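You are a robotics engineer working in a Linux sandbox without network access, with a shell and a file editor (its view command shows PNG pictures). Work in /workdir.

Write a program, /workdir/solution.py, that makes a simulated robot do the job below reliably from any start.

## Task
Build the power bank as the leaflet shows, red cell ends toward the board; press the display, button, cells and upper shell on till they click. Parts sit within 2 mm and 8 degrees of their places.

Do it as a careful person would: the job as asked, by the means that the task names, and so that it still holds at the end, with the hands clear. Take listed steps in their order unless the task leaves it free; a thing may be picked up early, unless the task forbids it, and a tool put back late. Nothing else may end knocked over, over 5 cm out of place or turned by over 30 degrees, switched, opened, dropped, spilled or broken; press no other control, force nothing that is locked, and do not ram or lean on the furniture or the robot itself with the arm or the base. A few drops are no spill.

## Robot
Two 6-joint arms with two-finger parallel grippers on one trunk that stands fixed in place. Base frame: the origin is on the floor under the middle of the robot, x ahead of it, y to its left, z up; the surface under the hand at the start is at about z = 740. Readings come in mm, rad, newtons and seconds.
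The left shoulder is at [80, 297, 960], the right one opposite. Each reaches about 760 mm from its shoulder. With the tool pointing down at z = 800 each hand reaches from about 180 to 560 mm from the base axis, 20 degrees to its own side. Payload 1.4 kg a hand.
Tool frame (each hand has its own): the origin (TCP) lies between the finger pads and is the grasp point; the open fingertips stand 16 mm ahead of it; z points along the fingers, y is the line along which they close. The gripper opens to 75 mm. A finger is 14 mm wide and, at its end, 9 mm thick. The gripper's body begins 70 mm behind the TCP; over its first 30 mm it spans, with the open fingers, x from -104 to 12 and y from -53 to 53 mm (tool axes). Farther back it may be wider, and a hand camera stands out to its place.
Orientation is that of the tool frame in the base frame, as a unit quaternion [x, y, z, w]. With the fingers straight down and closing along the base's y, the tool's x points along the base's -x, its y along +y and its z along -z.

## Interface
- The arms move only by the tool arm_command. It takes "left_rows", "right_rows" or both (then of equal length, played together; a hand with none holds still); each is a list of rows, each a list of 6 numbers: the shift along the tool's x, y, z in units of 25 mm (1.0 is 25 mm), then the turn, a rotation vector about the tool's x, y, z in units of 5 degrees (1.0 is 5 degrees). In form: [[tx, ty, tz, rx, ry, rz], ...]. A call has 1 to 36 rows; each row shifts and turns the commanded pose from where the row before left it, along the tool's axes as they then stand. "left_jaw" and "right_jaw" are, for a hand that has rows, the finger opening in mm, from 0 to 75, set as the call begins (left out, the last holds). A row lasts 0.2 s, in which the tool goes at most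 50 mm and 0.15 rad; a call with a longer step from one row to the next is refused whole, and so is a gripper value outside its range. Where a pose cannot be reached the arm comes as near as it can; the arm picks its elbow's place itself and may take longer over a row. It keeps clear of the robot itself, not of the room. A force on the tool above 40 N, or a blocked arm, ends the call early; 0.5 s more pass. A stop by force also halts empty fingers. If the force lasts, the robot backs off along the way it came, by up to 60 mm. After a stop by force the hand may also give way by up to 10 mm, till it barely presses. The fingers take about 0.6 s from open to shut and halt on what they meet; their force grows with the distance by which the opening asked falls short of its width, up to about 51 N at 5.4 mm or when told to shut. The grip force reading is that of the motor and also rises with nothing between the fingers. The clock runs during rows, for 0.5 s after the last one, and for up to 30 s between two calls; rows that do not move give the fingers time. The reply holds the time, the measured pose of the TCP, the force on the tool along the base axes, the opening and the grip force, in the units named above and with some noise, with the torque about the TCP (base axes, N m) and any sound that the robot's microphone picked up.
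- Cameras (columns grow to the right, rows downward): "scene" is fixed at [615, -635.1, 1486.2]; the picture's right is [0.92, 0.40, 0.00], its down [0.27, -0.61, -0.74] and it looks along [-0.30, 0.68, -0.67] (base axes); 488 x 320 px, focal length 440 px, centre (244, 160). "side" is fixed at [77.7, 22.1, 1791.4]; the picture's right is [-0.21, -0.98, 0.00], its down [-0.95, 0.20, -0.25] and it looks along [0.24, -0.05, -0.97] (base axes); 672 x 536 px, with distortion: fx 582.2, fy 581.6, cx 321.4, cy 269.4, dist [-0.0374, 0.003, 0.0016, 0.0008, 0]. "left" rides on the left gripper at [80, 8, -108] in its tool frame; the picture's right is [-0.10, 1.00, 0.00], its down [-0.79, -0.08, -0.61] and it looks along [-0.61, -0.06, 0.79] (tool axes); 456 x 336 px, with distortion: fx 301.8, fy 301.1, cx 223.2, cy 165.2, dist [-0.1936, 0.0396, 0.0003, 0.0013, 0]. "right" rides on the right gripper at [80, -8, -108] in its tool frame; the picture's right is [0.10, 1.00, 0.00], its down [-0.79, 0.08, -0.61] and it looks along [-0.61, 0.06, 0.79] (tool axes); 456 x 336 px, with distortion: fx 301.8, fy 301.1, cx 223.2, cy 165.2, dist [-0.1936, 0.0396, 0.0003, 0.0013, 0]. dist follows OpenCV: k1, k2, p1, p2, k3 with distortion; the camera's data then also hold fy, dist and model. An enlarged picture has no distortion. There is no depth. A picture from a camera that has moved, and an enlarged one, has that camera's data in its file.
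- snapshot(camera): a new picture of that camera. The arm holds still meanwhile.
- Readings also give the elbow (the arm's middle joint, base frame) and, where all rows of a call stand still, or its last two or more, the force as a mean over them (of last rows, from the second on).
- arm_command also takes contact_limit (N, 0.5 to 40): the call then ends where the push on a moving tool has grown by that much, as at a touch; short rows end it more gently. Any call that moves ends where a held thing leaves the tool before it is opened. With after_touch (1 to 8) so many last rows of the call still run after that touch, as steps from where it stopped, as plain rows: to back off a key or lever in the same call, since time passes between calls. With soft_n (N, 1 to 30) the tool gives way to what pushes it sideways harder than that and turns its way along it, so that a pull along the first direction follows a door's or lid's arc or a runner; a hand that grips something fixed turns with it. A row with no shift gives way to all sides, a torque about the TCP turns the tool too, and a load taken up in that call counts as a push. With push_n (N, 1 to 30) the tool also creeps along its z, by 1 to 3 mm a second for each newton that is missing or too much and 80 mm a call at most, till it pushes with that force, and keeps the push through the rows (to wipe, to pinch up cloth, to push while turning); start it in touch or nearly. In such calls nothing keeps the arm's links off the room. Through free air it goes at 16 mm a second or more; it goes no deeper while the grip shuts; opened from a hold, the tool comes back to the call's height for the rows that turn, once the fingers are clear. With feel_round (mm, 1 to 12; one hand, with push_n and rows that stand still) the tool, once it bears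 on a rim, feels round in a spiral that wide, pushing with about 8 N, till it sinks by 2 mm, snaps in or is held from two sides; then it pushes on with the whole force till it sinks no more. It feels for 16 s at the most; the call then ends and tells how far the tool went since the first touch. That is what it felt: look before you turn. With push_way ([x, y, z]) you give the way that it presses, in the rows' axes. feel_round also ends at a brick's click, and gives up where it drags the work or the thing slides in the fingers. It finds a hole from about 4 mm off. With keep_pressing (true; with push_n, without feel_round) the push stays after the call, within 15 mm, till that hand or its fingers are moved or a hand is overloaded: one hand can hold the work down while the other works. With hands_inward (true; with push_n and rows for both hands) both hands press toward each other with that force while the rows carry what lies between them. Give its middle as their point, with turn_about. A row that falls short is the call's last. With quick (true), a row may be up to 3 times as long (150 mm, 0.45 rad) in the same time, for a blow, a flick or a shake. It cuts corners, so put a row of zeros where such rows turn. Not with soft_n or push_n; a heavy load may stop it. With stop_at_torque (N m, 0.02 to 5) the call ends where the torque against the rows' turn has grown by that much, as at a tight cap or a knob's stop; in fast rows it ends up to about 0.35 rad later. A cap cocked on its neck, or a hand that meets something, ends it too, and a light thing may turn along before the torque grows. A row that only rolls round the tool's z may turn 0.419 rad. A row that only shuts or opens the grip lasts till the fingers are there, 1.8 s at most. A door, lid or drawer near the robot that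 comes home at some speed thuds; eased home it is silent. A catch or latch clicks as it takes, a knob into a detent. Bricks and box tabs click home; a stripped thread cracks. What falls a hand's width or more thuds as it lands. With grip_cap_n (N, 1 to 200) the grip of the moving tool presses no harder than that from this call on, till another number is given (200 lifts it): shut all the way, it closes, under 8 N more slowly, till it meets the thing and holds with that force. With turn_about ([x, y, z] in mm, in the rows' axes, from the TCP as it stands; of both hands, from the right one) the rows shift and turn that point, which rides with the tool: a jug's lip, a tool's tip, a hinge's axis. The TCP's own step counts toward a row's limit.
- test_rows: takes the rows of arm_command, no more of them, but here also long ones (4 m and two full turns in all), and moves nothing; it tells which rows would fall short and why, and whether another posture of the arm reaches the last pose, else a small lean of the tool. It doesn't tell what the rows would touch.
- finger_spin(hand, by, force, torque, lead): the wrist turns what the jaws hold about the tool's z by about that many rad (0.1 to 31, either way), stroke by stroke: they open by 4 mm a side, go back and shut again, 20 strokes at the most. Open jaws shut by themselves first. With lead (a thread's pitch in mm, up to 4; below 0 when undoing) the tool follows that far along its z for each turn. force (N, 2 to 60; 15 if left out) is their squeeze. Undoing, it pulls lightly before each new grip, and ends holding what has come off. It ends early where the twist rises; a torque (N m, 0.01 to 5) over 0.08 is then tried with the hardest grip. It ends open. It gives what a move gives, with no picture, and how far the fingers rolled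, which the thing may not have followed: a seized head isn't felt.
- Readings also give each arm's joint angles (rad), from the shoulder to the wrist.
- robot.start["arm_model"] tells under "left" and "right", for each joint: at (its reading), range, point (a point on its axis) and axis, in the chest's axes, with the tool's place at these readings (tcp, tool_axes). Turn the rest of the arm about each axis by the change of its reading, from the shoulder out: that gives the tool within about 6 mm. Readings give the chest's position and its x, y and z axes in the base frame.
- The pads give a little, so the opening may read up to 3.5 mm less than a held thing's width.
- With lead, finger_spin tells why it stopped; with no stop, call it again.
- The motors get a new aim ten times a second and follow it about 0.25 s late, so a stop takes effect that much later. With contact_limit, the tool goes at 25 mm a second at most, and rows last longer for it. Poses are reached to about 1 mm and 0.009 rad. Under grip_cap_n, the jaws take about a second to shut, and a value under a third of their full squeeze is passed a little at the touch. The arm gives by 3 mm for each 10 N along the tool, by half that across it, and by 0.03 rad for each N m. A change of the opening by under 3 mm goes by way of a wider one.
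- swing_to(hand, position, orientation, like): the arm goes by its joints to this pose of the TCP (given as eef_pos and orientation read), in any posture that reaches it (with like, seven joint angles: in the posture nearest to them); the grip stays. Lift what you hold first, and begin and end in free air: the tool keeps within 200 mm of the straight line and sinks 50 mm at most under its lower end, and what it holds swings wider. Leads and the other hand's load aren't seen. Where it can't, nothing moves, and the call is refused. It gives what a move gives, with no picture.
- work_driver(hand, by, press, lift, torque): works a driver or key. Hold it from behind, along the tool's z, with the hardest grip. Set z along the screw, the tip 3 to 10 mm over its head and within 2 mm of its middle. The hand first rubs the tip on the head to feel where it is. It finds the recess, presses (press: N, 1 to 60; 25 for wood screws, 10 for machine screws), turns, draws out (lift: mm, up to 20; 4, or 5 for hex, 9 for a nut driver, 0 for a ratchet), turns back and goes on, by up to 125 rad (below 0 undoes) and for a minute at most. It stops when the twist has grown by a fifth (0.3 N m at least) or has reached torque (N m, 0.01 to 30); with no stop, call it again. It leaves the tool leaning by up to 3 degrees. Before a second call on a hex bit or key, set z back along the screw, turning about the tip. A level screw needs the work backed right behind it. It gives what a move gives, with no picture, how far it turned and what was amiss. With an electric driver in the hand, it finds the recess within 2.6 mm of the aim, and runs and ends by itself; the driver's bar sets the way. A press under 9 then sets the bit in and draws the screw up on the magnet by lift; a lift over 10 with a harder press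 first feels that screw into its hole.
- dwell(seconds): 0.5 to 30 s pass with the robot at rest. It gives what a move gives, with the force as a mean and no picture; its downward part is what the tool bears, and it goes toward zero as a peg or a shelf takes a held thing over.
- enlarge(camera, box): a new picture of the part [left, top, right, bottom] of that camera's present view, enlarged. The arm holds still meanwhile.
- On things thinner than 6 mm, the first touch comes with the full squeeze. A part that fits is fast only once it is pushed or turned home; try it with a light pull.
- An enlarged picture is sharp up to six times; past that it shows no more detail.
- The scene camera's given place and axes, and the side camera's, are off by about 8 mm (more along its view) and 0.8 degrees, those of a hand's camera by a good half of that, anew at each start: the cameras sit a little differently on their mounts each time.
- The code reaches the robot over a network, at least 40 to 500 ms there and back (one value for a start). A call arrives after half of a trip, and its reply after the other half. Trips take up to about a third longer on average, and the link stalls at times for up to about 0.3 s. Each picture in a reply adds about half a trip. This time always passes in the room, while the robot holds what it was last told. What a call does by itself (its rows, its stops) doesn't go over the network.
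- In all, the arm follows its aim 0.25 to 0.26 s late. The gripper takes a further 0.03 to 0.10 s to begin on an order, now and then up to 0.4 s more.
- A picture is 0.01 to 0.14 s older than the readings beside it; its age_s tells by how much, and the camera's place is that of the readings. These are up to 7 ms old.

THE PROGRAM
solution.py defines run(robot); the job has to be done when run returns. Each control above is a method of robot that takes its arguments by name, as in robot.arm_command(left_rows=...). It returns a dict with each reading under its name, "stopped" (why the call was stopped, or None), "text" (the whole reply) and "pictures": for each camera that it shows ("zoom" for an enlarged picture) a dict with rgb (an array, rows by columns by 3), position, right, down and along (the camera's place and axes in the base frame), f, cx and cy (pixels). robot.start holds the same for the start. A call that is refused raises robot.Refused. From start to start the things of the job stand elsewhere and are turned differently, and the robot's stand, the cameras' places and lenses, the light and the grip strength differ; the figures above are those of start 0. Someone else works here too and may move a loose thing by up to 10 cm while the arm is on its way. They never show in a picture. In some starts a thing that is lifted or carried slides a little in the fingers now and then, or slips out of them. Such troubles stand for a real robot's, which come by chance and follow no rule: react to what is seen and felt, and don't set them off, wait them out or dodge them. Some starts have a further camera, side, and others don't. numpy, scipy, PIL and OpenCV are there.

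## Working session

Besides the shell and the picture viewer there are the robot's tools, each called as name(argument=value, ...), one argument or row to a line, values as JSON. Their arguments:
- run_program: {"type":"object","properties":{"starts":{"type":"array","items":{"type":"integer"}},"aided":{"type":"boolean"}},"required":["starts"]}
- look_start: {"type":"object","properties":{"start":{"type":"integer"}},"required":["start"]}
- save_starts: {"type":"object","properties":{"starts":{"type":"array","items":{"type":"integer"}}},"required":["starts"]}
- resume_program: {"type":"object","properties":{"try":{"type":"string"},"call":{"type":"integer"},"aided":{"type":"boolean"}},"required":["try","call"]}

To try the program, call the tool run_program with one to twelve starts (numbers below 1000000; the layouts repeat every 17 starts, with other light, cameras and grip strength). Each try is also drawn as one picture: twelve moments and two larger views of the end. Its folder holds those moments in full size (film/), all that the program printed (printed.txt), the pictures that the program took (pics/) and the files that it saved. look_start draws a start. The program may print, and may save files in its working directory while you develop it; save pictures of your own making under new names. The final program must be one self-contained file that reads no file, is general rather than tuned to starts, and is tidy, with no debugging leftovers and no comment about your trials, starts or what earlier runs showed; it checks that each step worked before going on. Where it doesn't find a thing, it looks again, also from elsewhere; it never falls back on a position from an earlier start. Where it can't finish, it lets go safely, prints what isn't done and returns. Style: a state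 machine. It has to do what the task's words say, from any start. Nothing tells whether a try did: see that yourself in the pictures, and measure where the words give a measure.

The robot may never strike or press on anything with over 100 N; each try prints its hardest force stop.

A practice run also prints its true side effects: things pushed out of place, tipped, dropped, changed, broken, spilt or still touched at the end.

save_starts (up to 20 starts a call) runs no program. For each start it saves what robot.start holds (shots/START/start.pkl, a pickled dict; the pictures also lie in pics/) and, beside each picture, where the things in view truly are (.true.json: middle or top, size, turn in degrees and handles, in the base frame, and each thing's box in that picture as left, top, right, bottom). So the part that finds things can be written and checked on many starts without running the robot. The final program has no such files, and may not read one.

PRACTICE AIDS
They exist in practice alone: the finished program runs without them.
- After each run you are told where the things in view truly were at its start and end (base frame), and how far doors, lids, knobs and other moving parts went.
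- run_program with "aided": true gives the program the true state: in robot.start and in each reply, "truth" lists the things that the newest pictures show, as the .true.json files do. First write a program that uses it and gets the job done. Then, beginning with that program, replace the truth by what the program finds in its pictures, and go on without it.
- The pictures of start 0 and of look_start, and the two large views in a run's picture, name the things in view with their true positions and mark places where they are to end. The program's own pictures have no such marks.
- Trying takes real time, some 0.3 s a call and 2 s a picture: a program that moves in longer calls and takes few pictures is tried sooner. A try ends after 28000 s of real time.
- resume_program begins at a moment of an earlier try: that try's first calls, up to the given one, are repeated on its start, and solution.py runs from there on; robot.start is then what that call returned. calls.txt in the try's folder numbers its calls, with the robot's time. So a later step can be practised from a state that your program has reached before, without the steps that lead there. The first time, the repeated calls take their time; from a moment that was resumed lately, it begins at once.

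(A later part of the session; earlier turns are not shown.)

```bash
cd /workdir; ls; ls src dev tmp; wc -l src/*
```

```text
dev
mont.py
pics
runs
shots
snaps
solution.py
src
start0
tmp
dev:
P.json
a3.pkl
a3.py
a4.pkl
a4.py
aided.py
b1.py
b2.py
b3.py
base0.py
body.pkl
build.py
cmds.py
data.py
e1.py
e2.py
e3.py
e4.py
e5.py
e6.py
e7.py
e8.py
ed.py
f1.pkl
f1.py
far.py
gather.py
hooks.py
k2.py
k3.py
kin.py
kinds_dev.py
lib.py
map.py
map2.py
n.sh
near.py
ov.py
p1.py
p2.py
p3.py
p4.py
p5.py
pal1.py
pal2.py
pal3.py
params.py
probe.py
recs.py
rect.py
replay.py
s.py
snap.py
solution_021.py
src036
survey_only.py
t1.py
t10.py
t11.py
t12.py
t13.py
t14.py
t15.py
t16.py
t17.py
t18.py
t19.py
t2.py
t20.py
t21.py
t22.py
t23.py
t24.py
t25.py
t26.py
t27.py
t28.py
t29.py
t3.py
t30.py
t31.py
t32.py
t33.py
t34.py
t35.py
t4.py
t40.py
t41.py
t42.py
t43.py
t44.py
t45.py
t46.py
t47.py
t48.py
t5.py
t6.py
t7.py
t8.py
t9.py
tilt.py
tones.pkl

src:
10_geom.py
20_shapes.py
22_models.py
23_kinds.py
25_palette.py
30_vision.py
40_belief.py
50_arm.py
60_world.py
65_search.py
70_room.py
80_plan.py
90_job.py

tmp:
a.png
   103 src/10_geom.py
    96 src/20_shapes.py
    76 src/22_models.py
   111 src/23_kinds.py
    36 src/25_palette.py
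   246 src/30_vision.py
    74 src/40_belief.py
   277 src/50_arm.py
   209 src/60_world.py
   260 src/65_search.py
   160 src/70_room.py
   246 src/80_plan.py
   443 src/90_job.py
  2337 total
```

```bash
cd /workdir; cat src/23_kinds.py
```

```text
# ---------------------------------------------------------------------------
# The parts: how they can lie, how they are held and where they belong
# ---------------------------------------------------------------------------

FINGERTIP = np.array([0.0, 0.0, 16.0])
HEEL = np.array([-50.0, 0.0, -5.0])     # the corner of the fingers' broad part
FINGER_WIDTH, FINGER_THICKNESS = 14.0, 9.0
TIP_CORNERS = FINGERTIP + np.outer(both(FINGER_WIDTH / 2), X)
HALF_TURNS = (SAME, turn(Z, math.pi))


@dataclass(eq=False)
class Grasp:
    G: np.ndarray       # the tool in the part's frame
    width: float
    fits: bool          # whether the part can go into the shell in this grasp
    cost: float
    rough: bool = False     # whether the part may turn as the fingers shut on it


def tool_on(tips, closing, way):
    """The tool's pose with the fingertips at a point."""
    return pose(tips, np.c_[np.cross(closing, way), closing, way]) @ shift(*-FINGERTIP)


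def holds(tips, closing, width, cost=0.0):
    """Grasps from above, in which a part can go into the shell. The leaning ones reach farther."""
    return [Grasp(tool_on(tips, y, rot(-y * lean) @ -Z), width, True, cost + 10 * lean)
            for lean in (0, 14 * DEG, 26 * DEG) for y in (closing, -closing)]


def pinches(point, closing, width, past=3.0, cost=0.0):
    """Grasps from all round a closing axis, with the fingertips so many mm past a point of the part."""
    ways = [rot(closing * angle) @ (X if abs(closing[2]) > 0.5 else -Z) for angle in np.arange(24) * 15 * DEG]
    return [Grasp(tool_on(point + past * way, y, way), width, False, cost) for way in ways for y in (closing, -closing)]


def down_to(level, grasps):
    """Those of these grasps that come from above, with the fingertips' lower corners brought to a level."""
    return [replace(grasp, G=shift(z=level - apply(grasp.G, TIP_CORNERS)[:, 2].min()) @ grasp.G)
            for grasp in grasps if grasp.G[2, 2] < -0.6]


@dataclass(eq=False)
class Kind:
    name: str
    solids: list
    colour: int                 # the colour by which it is sought
    grasps: list
    faces: tuple = (-Z,)        # its directions that can point down while it rests, upright first
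    turns: tuple = (SAME,)      # the turns that leave it alike
    spin: int = None            # the axis about which it is round
    signs: int = None           # the colour of small signs on it that tell which way it lies
    marks: tuple = ()           # small places on its top or its foot: middle, radius and whether it is a hole
    number: int = 1
    entry: float = 0.0          # how far over its seat it begins to touch the shell
    release: float = 0.0        # how far over its seat it is let go, at the least
    play: float = 4.0           # how far each finger can draw back from it there
    click: float = 0.0          # how hard it may be pressed for its click, in N; 0 where it has none

    def __post_init__(self):
        self.shape = Shape(self.solids)

    def face_down(self, T):
        return min(self.faces, key=lambda face: T[2, :3] @ face)

    def resting(self, face, point, yaw):
        """Its pose on a face, with its middle over a point of the surface."""
        T = turn(Z, yaw) @ pose(rotation=rotation_onto(face, -Z) if face[2] < 0.9 else rot(math.pi * X))
        middle, foot = apply(T, self.shape.middle), apply(T, self.shape.points)[:, 2].min()
        return pose(np.asarray(point) - (middle[0], middle[1], foot)) @ T


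LOWER = Kind("lower shell", LOWER_SOLIDS, WHITE,
             [grasp for x in (0, -50, 50) for grasp in pinches((x, 0, 6), Y, 48.7, cost=abs(x) / 25)], signs=RED)
TORCH = Kind("torch", TORCH_SOLIDS, YELLOW,
             holds((0, 0, 11), X, 9) + holds((0, 0, 11.5), Y, 28, cost=0.3)
             + pinches((0, 0, 8.5), X, 9) + pinches((0, 0, 8.5), Y, 28) + pinches((0, 0, 8.5), Z, 17),
             faces=(-Z, Z, X, -X, Y, -Y), entry=13, release=1.5)
BAR = Kind("contact bar", BAR_SOLIDS, BLACK,
           holds((0, 0, 10), X, 5) + holds((0, 0, 11), Y, 41, cost=0.3)
           + pinches((0, 0, 8), X, 5) + pinches((0, 0, 10), Y, 41) + pinches((0, 0, 8), Z, 16),
           faces=(-Z, Z, X), turns=HALF_TURNS, entry=11, release=1.5)
BOARD = Kind("board", BOARD_SOLIDS, GREEN,
             down_to(3.2, holds((6, 0, 0), Y, 14)) + down_to(2.4, pinches((6.5, 0, 0), Y, 14))
             + down_to(2.4, pinches((1.9, -3, 0), X, 23.4, past=12, cost=3.0)) + pinches((0, 0, 0.7), Y, 40, cost=1.0),
             faces=(-Z, Z, X), marks=tuple(((x, y, 0), 2.6, x > 0) for x in both(8) for y in both(15)),
             entry=10, release=1, play=2.5)
DISPLAY = Kind("display", DISPLAY_SOLIDS, BLUE,
               holds((0, 0, 9.8), X, 11) + holds((0, 0, 8), Y, 22, cost=0.3)
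               + pinches((0, 0, 7), X, 11) + pinches((0, 0, 7), Y, 22) + pinches((0, 0, 7), Z, 14),
               faces=(-Z, Z, X, Y), turns=HALF_TURNS, entry=8, click=12)
BUTTON = Kind("button", BUTTON_SOLIDS, RED,
              holds((0, 0, 9), X, 8.9) + pinches((0, 0, 8.5), Y, 8.9),
              faces=(-Z, Z, X), turns=tuple(turn(Z, a) for a in np.arange(12) * 30 * DEG), spin=2,
              marks=(((0, 0, 15), 2.4, False), ((0, 0, 0), 2.4, True)), entry=6, click=12)
CELL = Kind("cell", CELL_SOLIDS, PURPLE,
            holds((0, 0, -2), Y, 18.4) + pinches((0, 0, 0), Y, 18.4, 4) + pinches((0, 0, 0), X, 65, cost=0.5),
            spin=0, number=4, entry=16, release=4, play=1.8, click=18)
UPPER = Kind("upper shell", UPPER_SOLIDS, GREY,
             holds((0, 0, 7), Y, 48.3) + [grasp for x in (0, -55, 55) for grasp in pinches((x, 0, 8), Y, 48.3, cost=abs(x) / 25)],
             marks=(((69.3, 13, 16), 5.8, True), ((-69.3, -13, 16), 5.8, False)), entry=17, click=28)
KINDS = (LOWER, UPPER, BOARD, TORCH, CELL, DISPLAY, BAR, BUTTON)

# The leaflet's steps: each part with its seat in the lower shell, whose x points to the board.
STEPS = ((TORCH, shift(-85.5, 0, 2.4)), (BAR, shift(-9.4, 0, 2.3)), (BOARD, shift(76.5, 0, 5)),
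         (DISPLAY, shift(69.3, -7.1, 7)), (BUTTON, shift(69.3, 13, 9.5)),
         *((CELL, shift(x, y, 11.7)) for x in (-45.1, 26.5) for y in (-11.1, 11.1)),
         (UPPER, shift(0, 0, 7.3)))
```

```bash
cd /workdir; cat src/90_job.py
```

```text
# ---------------------------------------------------------------------------
# The job, as a state machine: each state is a method that returns the next one
# ---------------------------------------------------------------------------

GENTLE_FORCE, GRIP_FORCE = 5.0, 20.0
SEAT_TOLERANCE = 1.5
PARK, PARK_LEAN = (300, 295, 1160), 48 * DEG
# Rounds of poses from which the left hand looks over the bench: position, yaw and lean. The right hand mirrors them.
SURVEYS = ((((220, 110, 980), 40, 8), ((260, 170, 1000), 0, -6), ((390, 170, 1000), 0, 0), ((465, 150, 1000), 0, 16)),
           (((240, 290, 980), -25, 6), ((220, 100, 970), 45, 8), ((310, 130, 980), 45, 10), ((470, 160, 990), 15, 18)),
           (((200, 230, 940), 0, -8), ((260, 20, 970), -40, 14), ((380, 190, 970), 45, 14), ((390, 190, 960), 25, 12)),
           (((290, 40, 970), -25, -8), ((270, 280, 970), 15, -8), ((410, 270, 980), 10, 6), ((430, 30, 980), -20, 8)))
# Where a part does not go in, it is tried so many mm off along the tool's x and y.
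NUDGES = ((0, 0), (0, 0), (1, 0), (-1, 0), (0, 0.8), (0, -0.8), (2, 0), (-2, 0))


def parked(arm):
    return hand_pose(np.multiply(PARK, (1, arm.sign, 1)), 0, PARK_LEAN)


class NoWay(Blocked):
    """A move was not begun, as the arm could not have followed it."""


class Dropped(Exception):
    """The part has left the fingers."""


class Job:
    def __init__(self, robot):
        self.robot, self.world, self.room = robot, World(robot), Room()
        self.finder, self.planner = Finder(self.world), Planner(self.world, self.room)
        self.shell, self.seated = self.world.shell, self.world.seated
        self.busy = None        # the arm that is out over the bench
        self.move = None
        self.tries = Counter()
        self.trouble = None

    def run(self):
        state = self.start
        while state is not None:
            try:
                state = state()
            except (Blocked, Dropped, self.robot.Refused) as trouble:
                print(f"Interrupted: {trouble}")
                stops, state = self.count("stop", 0.5 if isinstance(trouble, NoWay) else 1), self.recover
                if stops >= 12:
                    self.trouble = "the arms are stopped again and again"
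                if stops >= 18:
                    break
        left = ", ".join(kind.name for kind, _ in STEPS[len(self.seated):])
        print(f"Not done, as {self.trouble}. Still to be fitted: {left}." if left else "The power bank is built.")

    # -- Helpers --------------------------------------------------------------

    def count(self, what, weight=1):
        """Counts a try of something in the present step; gives the number of tries before it."""
        self.tries[len(self.seated), what] += weight
        return self.tries[len(self.seated), what] - weight

    def stop(self, reason):
        self.trouble = reason
        return self.finish

    def holding(self):
        return self.move is not None and self.move.thing.carrier is self.move.arm

    def slipped(self):
        return self.holding() and self.move.arm.width < (2 if self.move.grasp.rough else self.move.width - 2.5)

    def missing(self):
        """The kinds to be sought: at first all that lack a part, then only those that the step cannot do without."""
        if self.tries[len(self.seated), "survey"] <= (1 if self.seated else 2):
            return [thing.kind for thing in self.world.things if not thing.known]
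        return [kind for kind in (LOWER, STEPS[len(self.seated)][0]) if not any(t.known for t in self.world.loose(kind))]

    def unconfirmed(self):
        kinds = {LOWER, UPPER} & {LOWER, STEPS[len(self.seated)][0]}
        return [thing for thing in self.world.riders(None) if thing.kind in kinds and not thing.confirmed]

    def seat(self, height=0.0):
        return self.shell.pose() @ shift(z=height) @ STEPS[len(self.seated)][1]

    def hand_for(self, T):
        """The pose of the hand that holds its part at T."""
        return T @ inv(self.move.thing.node.value)

    def tips_at(self, point):
        """The pose of the hand, turned as it held its part, with the fingertips at a point given in the seat's frame."""
        return self.seat() @ pose(point, self.move.grasp.G[:3, :3]) @ shift(*-FINGERTIP)

    def grip_pose(self, lift=0.0):
        """The hand's pose for the planned grasp, or so far over it."""
        thing, grasp = self.move.thing, self.move.grasp
        return shift(z=lift) @ workable((thing.pose() @ grasp.G)[None], grasp.width, thing.points()[:, 2].min())[0][0]

    def park(self):
        if self.busy is not None:
            self.travel(self.busy, parked(self.busy))
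        self.busy = None

    def travel(self, arm, goal, width=None, onward=None):
        """Brings a hand to a goal, from which it may have to go on to another pose, and opens it so wide."""
        if self.busy is not arm:
            self.park()
        self.busy, arm.trim = arm, arm.trim / 2
        if width is not None and width < arm.width - 3:
            arm.jaws(width)
        ways = ([arm.aim(T) for T in route] for route in self.planner.routes(arm, goal))
        way = next((way for way in ways if arm.can_follow(way, onward)), None)
        if way is None:
            self.planner.failures.append((arm, goal if onward is None else onward, 10))
            raise NoWay(f"the {arm.side} arm finds no way")
        arm.send(way + way[-1:])
        with contextlib.suppress(self.robot.Refused):
            arm.swing(goal)
        if width is not None and width > arm.width + 3:
            arm.jaws(width)

    def look_from(self, arm, view):
        self.travel(arm, view, None if self.world.riders(arm) else OPEN)
        picture = arm.picture()
        if not arm.knows_fingers and not self.world.riders(arm):
            self.world.find_fingers(arm, picture)
            tips = apply(arm.pose(), box(0, (0, 6), both(42), (-14, 16))[1])
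            arm.knows_fingers = self.world.find_fingers(arm, arm.picture(tips, 3))
        self.room.add(arm, picture)
        self.finder.spot(arm, picture)

    def align(self, wanted, look, points, tolerance):
        """Settles the hand on the pose wanted() till, after look(), these points of the hand are near enough."""
        arm = self.move.arm
        for attempt in range(12):
            if not arm.gets_to(wanted()):
                return False
            arm.settle(wanted())
            if not look():
                return False
            error = np.linalg.norm((apply(arm.pose(), points) - apply(wanted(), points))[:, :2], axis=1).max()
            note("align", attempt, error, twist(inv(wanted()) @ arm.pose()))
            if error > 15 and attempt > 1:
                return False
            arm.retrim(1.0 if error > 3 else max(1 / (1 + 0.7 * attempt), 0.35))
            if error < tolerance * (1 + attempt / 6):
                return True
        return False

    def release_height(self):
        """How far over its seat the part has to be let go, for the fingertips to clear what is in the shell."""
        across = self.move.arm.width / 2 + np.arange(1, FINGER_THICKNESS + 1.5)
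        tips = [FINGERTIP + (x, y, 0) for x in np.linspace(*both(FINGER_WIDTH / 2), 15) for y in (*across, *-across)]
        tips = apply(inv(self.shell.pose()) @ self.hand_for(self.seat()), tips)
        sky = tips[0] + 1e5 * Z
        sunk = (1 - self.world.whole_shape(self.shell).cast(sky, tips - sky)[0].min()) * 1e5
        return max(self.move.thing.kind.release, sunk)

    def see_load(self, picture=None):
        """Feels and looks whether the part is still held as it was; tells whether it can go into the shell so."""
        thing, arm, grasp = self.move.thing, self.move.arm, self.move.grasp
        if self.slipped():
            raise Dropped(f"the {thing.kind.name} slipped out")
        seen = picture is not None and self.world.measure(arm, thing, picture, 6)
        if not (seen or self.world.see(arm, thing) or self.world.see(arm, thing, 16)):
            return False
        slid = apply(inv(thing.node.value), FINGERTIP) - apply(grasp.G, FINGERTIP)
        note("in hand", slid, rotvec(thing.node.value @ grasp.G) / DEG, self.release_height() if self.move.direct else "")
        return (self.move.direct and np.abs(slid).max() < 6 and slid[2] < 2.5
                and np.linalg.norm(rotvec(thing.node.value @ grasp.G)) < 0.3 and self.release_height() < thing.kind.entry - 2.5)

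    def see_load_and_seat(self):
        thing, arm = self.move.thing, self.move.arm
        around = apply(self.seat(), box(0, both(32), both(32), (0, 10))[1])
        picture = arm.picture(np.vstack([around, thing.points()]), 6)
        return self.see_load(picture) and self.world.measure(arm, self.shell, picture, 9)

    def caught(self, height):
        """Feels and looks whether the part has been held back, or tipped in the fingers, on its way down to a height."""
        thing, arm, held = self.move.thing, self.move.arm, self.move.thing.node.value
        if (inv(self.seat(height)) @ thing.pose())[2, 3] > 2.5:
            return True
        if not (self.world.see(arm, thing) or self.world.see(arm, thing, 16)):
            return False
        corners = thing.kind.shape.corners
        proud = (apply(thing.pose(), corners) - apply(self.seat(height), corners))[:, 2].max()
        note("caught?", True, twist(inv(self.seat(height)) @ thing.pose()), proud)
        return proud > 5 or thing.kind is CELL and angle_between(held[:3, 0], thing.node.value[:3, 0]) > 1.8 * DEG

    def let_go(self, play):
        thing, arm = self.move.thing, self.move.arm
        arm.jaws(arm.width + 1 + 2 * play)
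        thing.hand_to(None)
        thing.loosen(2, 0.1, 1)
        self.rise()

    def rise(self):
        """Lifts the empty fingers straight out and clear of all things, then opens them to clear the view."""
        arm = self.move.arm
        arm.lift_to(arm.pose()[2, 3] + max(self.planner.clearance().lift(arm.pose(), OPEN), 16))
        arm.jaws(opening(arm.pose(), arm.width, OPEN))

    def shun(self, price=3):
        """Makes the next plans avoid the pose in which the hand is."""
        self.planner.failures.append((self.busy, self.busy.pose(), price))
        return self.choose

    # -- States ---------------------------------------------------------------

    def start(self):
        for arm in self.world.arms:
            self.busy = arm
            arm.swing(parked(arm))
        self.busy = None
        return self.survey

    def survey(self):
        """Looks over the whole bench; later, where there are leads and elsewhere, till what is missing has been found."""
        first, number = not self.room.drawn, self.count("survey")
        if number > 2 * len(SURVEYS):
            return self.stop(f"the {self.missing()[0].name} was not found")
        views = [] if first else [self.planner.view_of(place) for place in self.finder.best_leads(self.missing())]
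        views += [(arm, hand_pose(np.multiply(position, (1, arm.sign, 1)), yaw * arm.sign * DEG, lean * DEG))
                  for arm in sorted(self.world.arms, key=lambda arm: arm is not self.busy)
                  for position, yaw, lean in SURVEYS[number % len(SURVEYS)]]
        for arm, view in views:
            if first or self.missing() and self.planner.clearance().cost(arm, view[None], OPEN)[0] < HOPELESS / 2:
                with contextlib.suppress(NoWay):
                    self.look_from(arm, view)
        self.room.draw([thing for thing in self.world.riders(None) if not self.seated and number < 3])
        return self.choose

    def study(self):
        """Makes sure which way a shell lies, from where all of it shows."""
        thing = self.unconfirmed()[0]
        arm, view = self.planner.view_of(thing.middle())
        self.travel(arm, view, None if self.world.riders(arm) else OPEN)
        self.finder.confirm(arm, thing)
        return self.choose if thing.confirmed else self.shun

    def choose(self):
        steps = STEPS[len(self.seated):]
        if not steps:
            return self.finish
        if self.missing() or not self.room.drawn:
            return self.survey
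        if self.unconfirmed() and self.count("study") < 6:
            return self.study
        if self.holding():
            return self.carry
        kind = steps[0][0]
        if self.count("plan") > 30:
            return self.stop(f"the {kind.name} did not go in")
        things = [thing for thing in self.world.loose(kind) if thing.known]
        strays = self.world.lying_on(self.shell)
        self.move = self.planner.plan([thing for thing in things if thing in strays] or things, steps)
        if strays and strays[0].kind is not kind and self.count("stray") < 3:
            self.move = self.planner.removal(strays[0], steps)
        awkward = self.planner.shell_costs(self.shell.pose()[None], steps)[0]
        if awkward > AWKWARD and not strays and self.count("shift") < 4:
            better = self.planner.plan([self.shell], steps)
            if better.cost < min(4 * awkward, HOPELESS / 2):
                self.move = better
        thing = self.move.thing
        note("MOVE", thing.kind.name, self.move.arm.side, "r" if self.move.grasp.rough else thing.kind.grasps.index(self.move.grasp), self.move.direct, self.move.cost)
        if self.move.cost > HOPELESS:
            return self.stop(f"the {kind.name} is out of reach")
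        alike = inv(thing.pose()) @ self.move.origin
        self.world.belief.assign(thing.node, lambda: thing.node.value @ alike)
        return self.approach

    def approach(self):
        thing, arm, planned = self.move.thing, self.move.arm, self.grip_pose()
        width = opening(planned, self.move.grasp.width + 18, self.move.grasp.width + 36)
        self.move.hover = self.planner.clearance().lift(planned, width)
        self.travel(arm, self.grip_pose(self.move.hover) @ shift(z=-33), width, planned)
        if not self.finder.confirm(arm, thing):
            return self.shun if self.count("doubt") else self.choose
        return self.grip if arm.gets_to(self.grip_pose()) and distance(planned, self.grip_pose()) < 10 else self.choose

    def grip(self):
        thing, arm, grasp = self.move.thing, self.move.arm, self.move.grasp
        tolerance = 2.0 if grasp.rough else 1.4
        if not self.align(lambda: self.grip_pose(self.move.hover), lambda: self.world.see(arm, thing), [FINGERTIP], tolerance):
            return self.shun
        arm.jaws(grasp.width + self.planner.clearance(thing).play(self.grip_pose(), grasp.width))
        left = arm.lower_to(self.grip_pose()[2, 3])
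        note("at grip", twist(inv(self.grip_pose()) @ arm.pose()))
        for force in (GENTLE_FORCE, GRIP_FORCE)[not grasp.rough:] if left < 3 else ():
            arm.jaws(0, force)
        note("width", arm.width)
        if not (2 if grasp.rough else grasp.width - 3.5) < arm.width < grasp.width + 1.5:
            arm.jaws(max(grasp.width, arm.width) + 9)
            thing.loosen(3, 0.15, 0.5)
            self.rise()
            return self.shun
        self.move.width = arm.width
        thing.grip(arm, grasp)
        arm.lift_to(arm.pose()[2, 3] + max(self.move.hover, 20))
        return self.carry

    def carry(self):
        """Brings the part over its seat, if it can go in as it is held."""
        thing, arm = self.move.thing, self.move.arm
        if not (self.see_load() and self.count("carry") < 12
                and self.planner.can_seat(arm, self.hand_for(self.seat()), self.move.grasp.width)):
            return self.set_aside
        over = self.hand_for(self.seat(thing.kind.entry + 35)) @ shift(y=40 * (thing.kind is UPPER))
        self.travel(arm, over, onward=self.hand_for(self.seat()))
        if not self.world.see(arm, self.shell, 10):
            self.finder.lose(arm, self.shell)
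            return self.choose
        return self.insert

    def set_aside(self):
        """Sets the part down on bare bench, to take it anew."""
        thing, arm = self.move.thing, self.move.arm
        self.room.draw([])
        place = self.planner.place_for(self.move, STEPS[len(self.seated):])

        def down(height=0.0):
            T = workable(self.hand_for(place)[None], self.move.grasp.width, BENCH_TOP)[0][0]
            points = np.vstack([apply(thing.node.value, thing.kind.shape.points), TIP_CORNERS])
            return shift(z=BENCH_TOP + height - apply(T, points)[:, 2].min()) @ T

        self.travel(arm, down(40), onward=down())
        self.see_load()
        arm.settle(down(14))
        arm.retrim()
        arm.lower_to(down(-1)[2, 3])
        self.let_go(6)
        if self.trouble:
            return self.finish
        thing.rest(Ground())
        self.finder.confirm(arm, thing)
        note("set aside", thing.known, twist(inv(place) @ thing.pose()))
        return self.choose

    def insert(self):
        thing, arm, kind = self.move.thing, self.move.arm, self.move.thing.kind
        nudge = shift(*NUDGES[self.tries[len(self.seated), "miss"] % len(NUDGES)])
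        corners = apply(thing.node.value, kind.shape.corners)
        # A cell keeps a little away from the bar, whose edge would catch it; the rib at its other end guides it.
        shy = shift(x=0.6 * np.sign(STEPS[len(self.seated)][1][0, 3]) * (kind is CELL))

        def over(aside=0.0):
            return self.hand_for(self.seat(kind.entry + HOVER) @ shy) @ nudge @ shift(y=aside)

        if kind is UPPER:
            # It hides the lower shell, so the hand lines up beside it and goes the rest of the way by its readings.
            aligned = (self.align(lambda: over(32), self.see_load_and_seat, corners, 2.5)
                       and self.align(over, self.see_load, corners, 1.0))
        else:
            aligned = self.align(over, self.see_load_and_seat, corners, 0.7)
        if not aligned:
            return self.carry
        arm.clicked, release = False, self.release_height()
        left = arm.lower_to(self.hand_for(self.seat(release))[2, 3])
        note("down", left, twist(inv(self.seat()) @ thing.pose()), arm.push, arm.clicked)
        if kind.click and not kind.release:
            arm.press(min(kind.click, 15), self.hand_for(self.seat(-3))[2, 3])
            note("pressed", twist(inv(self.seat()) @ thing.pose()), arm.clicked)
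        if not arm.clicked and self.caught(release):
            arm.move_by((kind.entry + HOVER) * Z, 4)
            if self.count("miss") % 5 < 4:
                return self.insert
            self.shun()
            return self.set_aside
        self.let_go(kind.play)
        return self.inspect

    def inspect(self):
        thing, arm, kind = self.move.thing, self.move.arm, self.move.thing.kind
        seat = STEPS[len(self.seated)][1]
        error = self.world.seat_error(arm, thing, seat)
        note("INSPECT", kind.name, error, twist(inv(seat) @ thing.node.value), arm.clicked)
        if arm.clicked if kind.click else error < SEAT_TOLERANCE:
            thing.put(seat, self.shell, np.zeros(6))
            self.seated[len(self.seated)] = thing
            return self.choose
        if kind is CELL and error < 18 and abs(thing.pose()[2, 0]) > 6 * DEG and self.count("push") % 6 < 5:
            return self.push
        if error < 6 and self.count("press") % 4 < 2 + (kind is CELL):
            return self.press
        thing.hand_to(None)
        if error == math.inf:
            self.finder.lose(arm, thing)
        return self.choose

    def press(self):
        """Presses on the part with the fingertips."""
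        thing, arm, kind = self.move.thing, self.move.arm, self.move.thing.kind
        top = np.array([*apply(self.move.grasp.G, FINGERTIP)[:2], kind.shape.high[2]])
        T = self.tips_at(top) @ shift(x=-5 * (self.move.grasp.G[2, 2] > -0.99))
        proud = max(apply(thing.pose(), top)[2] - apply(self.seat(), top)[2], 0)
        arm.jaws(6 if kind in (CELL, UPPER) else 1)
        if self.align(lambda: shift(z=proud + HOVER) @ T, lambda: True, [FINGERTIP], 1.0):
            arm.lower_to(T[2, 3] + 1)
            arm.press(kind.click or 7, T[2, 3] - 4)
        note("fingertips", twist(inv(T) @ arm.pose()), arm.clicked)
        self.rise()
        return self.inspect

    def push(self):
        """Pushes on the end at which a cell is propped up, along its length, so that it drops."""
        arm, outward = self.move.arm, np.sign(self.move.thing.pose()[2, 0]) * X
        T = self.tips_at((CELL.shape.high[0] + 22) * outward + (CELL.shape.high[2] + HOVER) * Z)
        T = shift(z=FINGER_WIDTH / 2 * abs(T[2, 0])) @ T
        way = self.seat()[:3, :3] @ -outward
        arm.jaws(1)
        if self.align(lambda: shift(z=HOVER) @ T, lambda: True, [FINGERTIP], 1.5):
            arm.lower_to(T[2, 3])
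            arm.move_by(22 * way)
            note("pushed", twist(inv(T) @ arm.pose()), arm.push)
            arm.move_by(-12 * way)
        self.rise()
        arm.move_by(40 * way, 8)
        return self.inspect

    def recover(self):
        arm, dropped = self.busy, self.slipped()
        if dropped:
            self.move.thing.hand_to(None)
        if arm is not None:
            if not dropped:
                self.shun(8)
            arm.back_off()
        if dropped:
            arm.jaws(opening(arm.pose(), 18, OPEN))
            self.finder.lose(arm, self.move.thing)
        elif self.holding():
            self.move.direct = False
        return self.finish if self.trouble else self.choose

    def finish(self):
        if self.holding():
            if self.count("finish") < 3:
                return self.set_aside
            self.move.arm.lower_to(self.move.arm.pose()[2, 3] - self.move.thing.points()[:, 2].min() + BENCH_TOP)
            self.let_go(6)
        self.park()


def run(robot):
    Job(robot).run()
```

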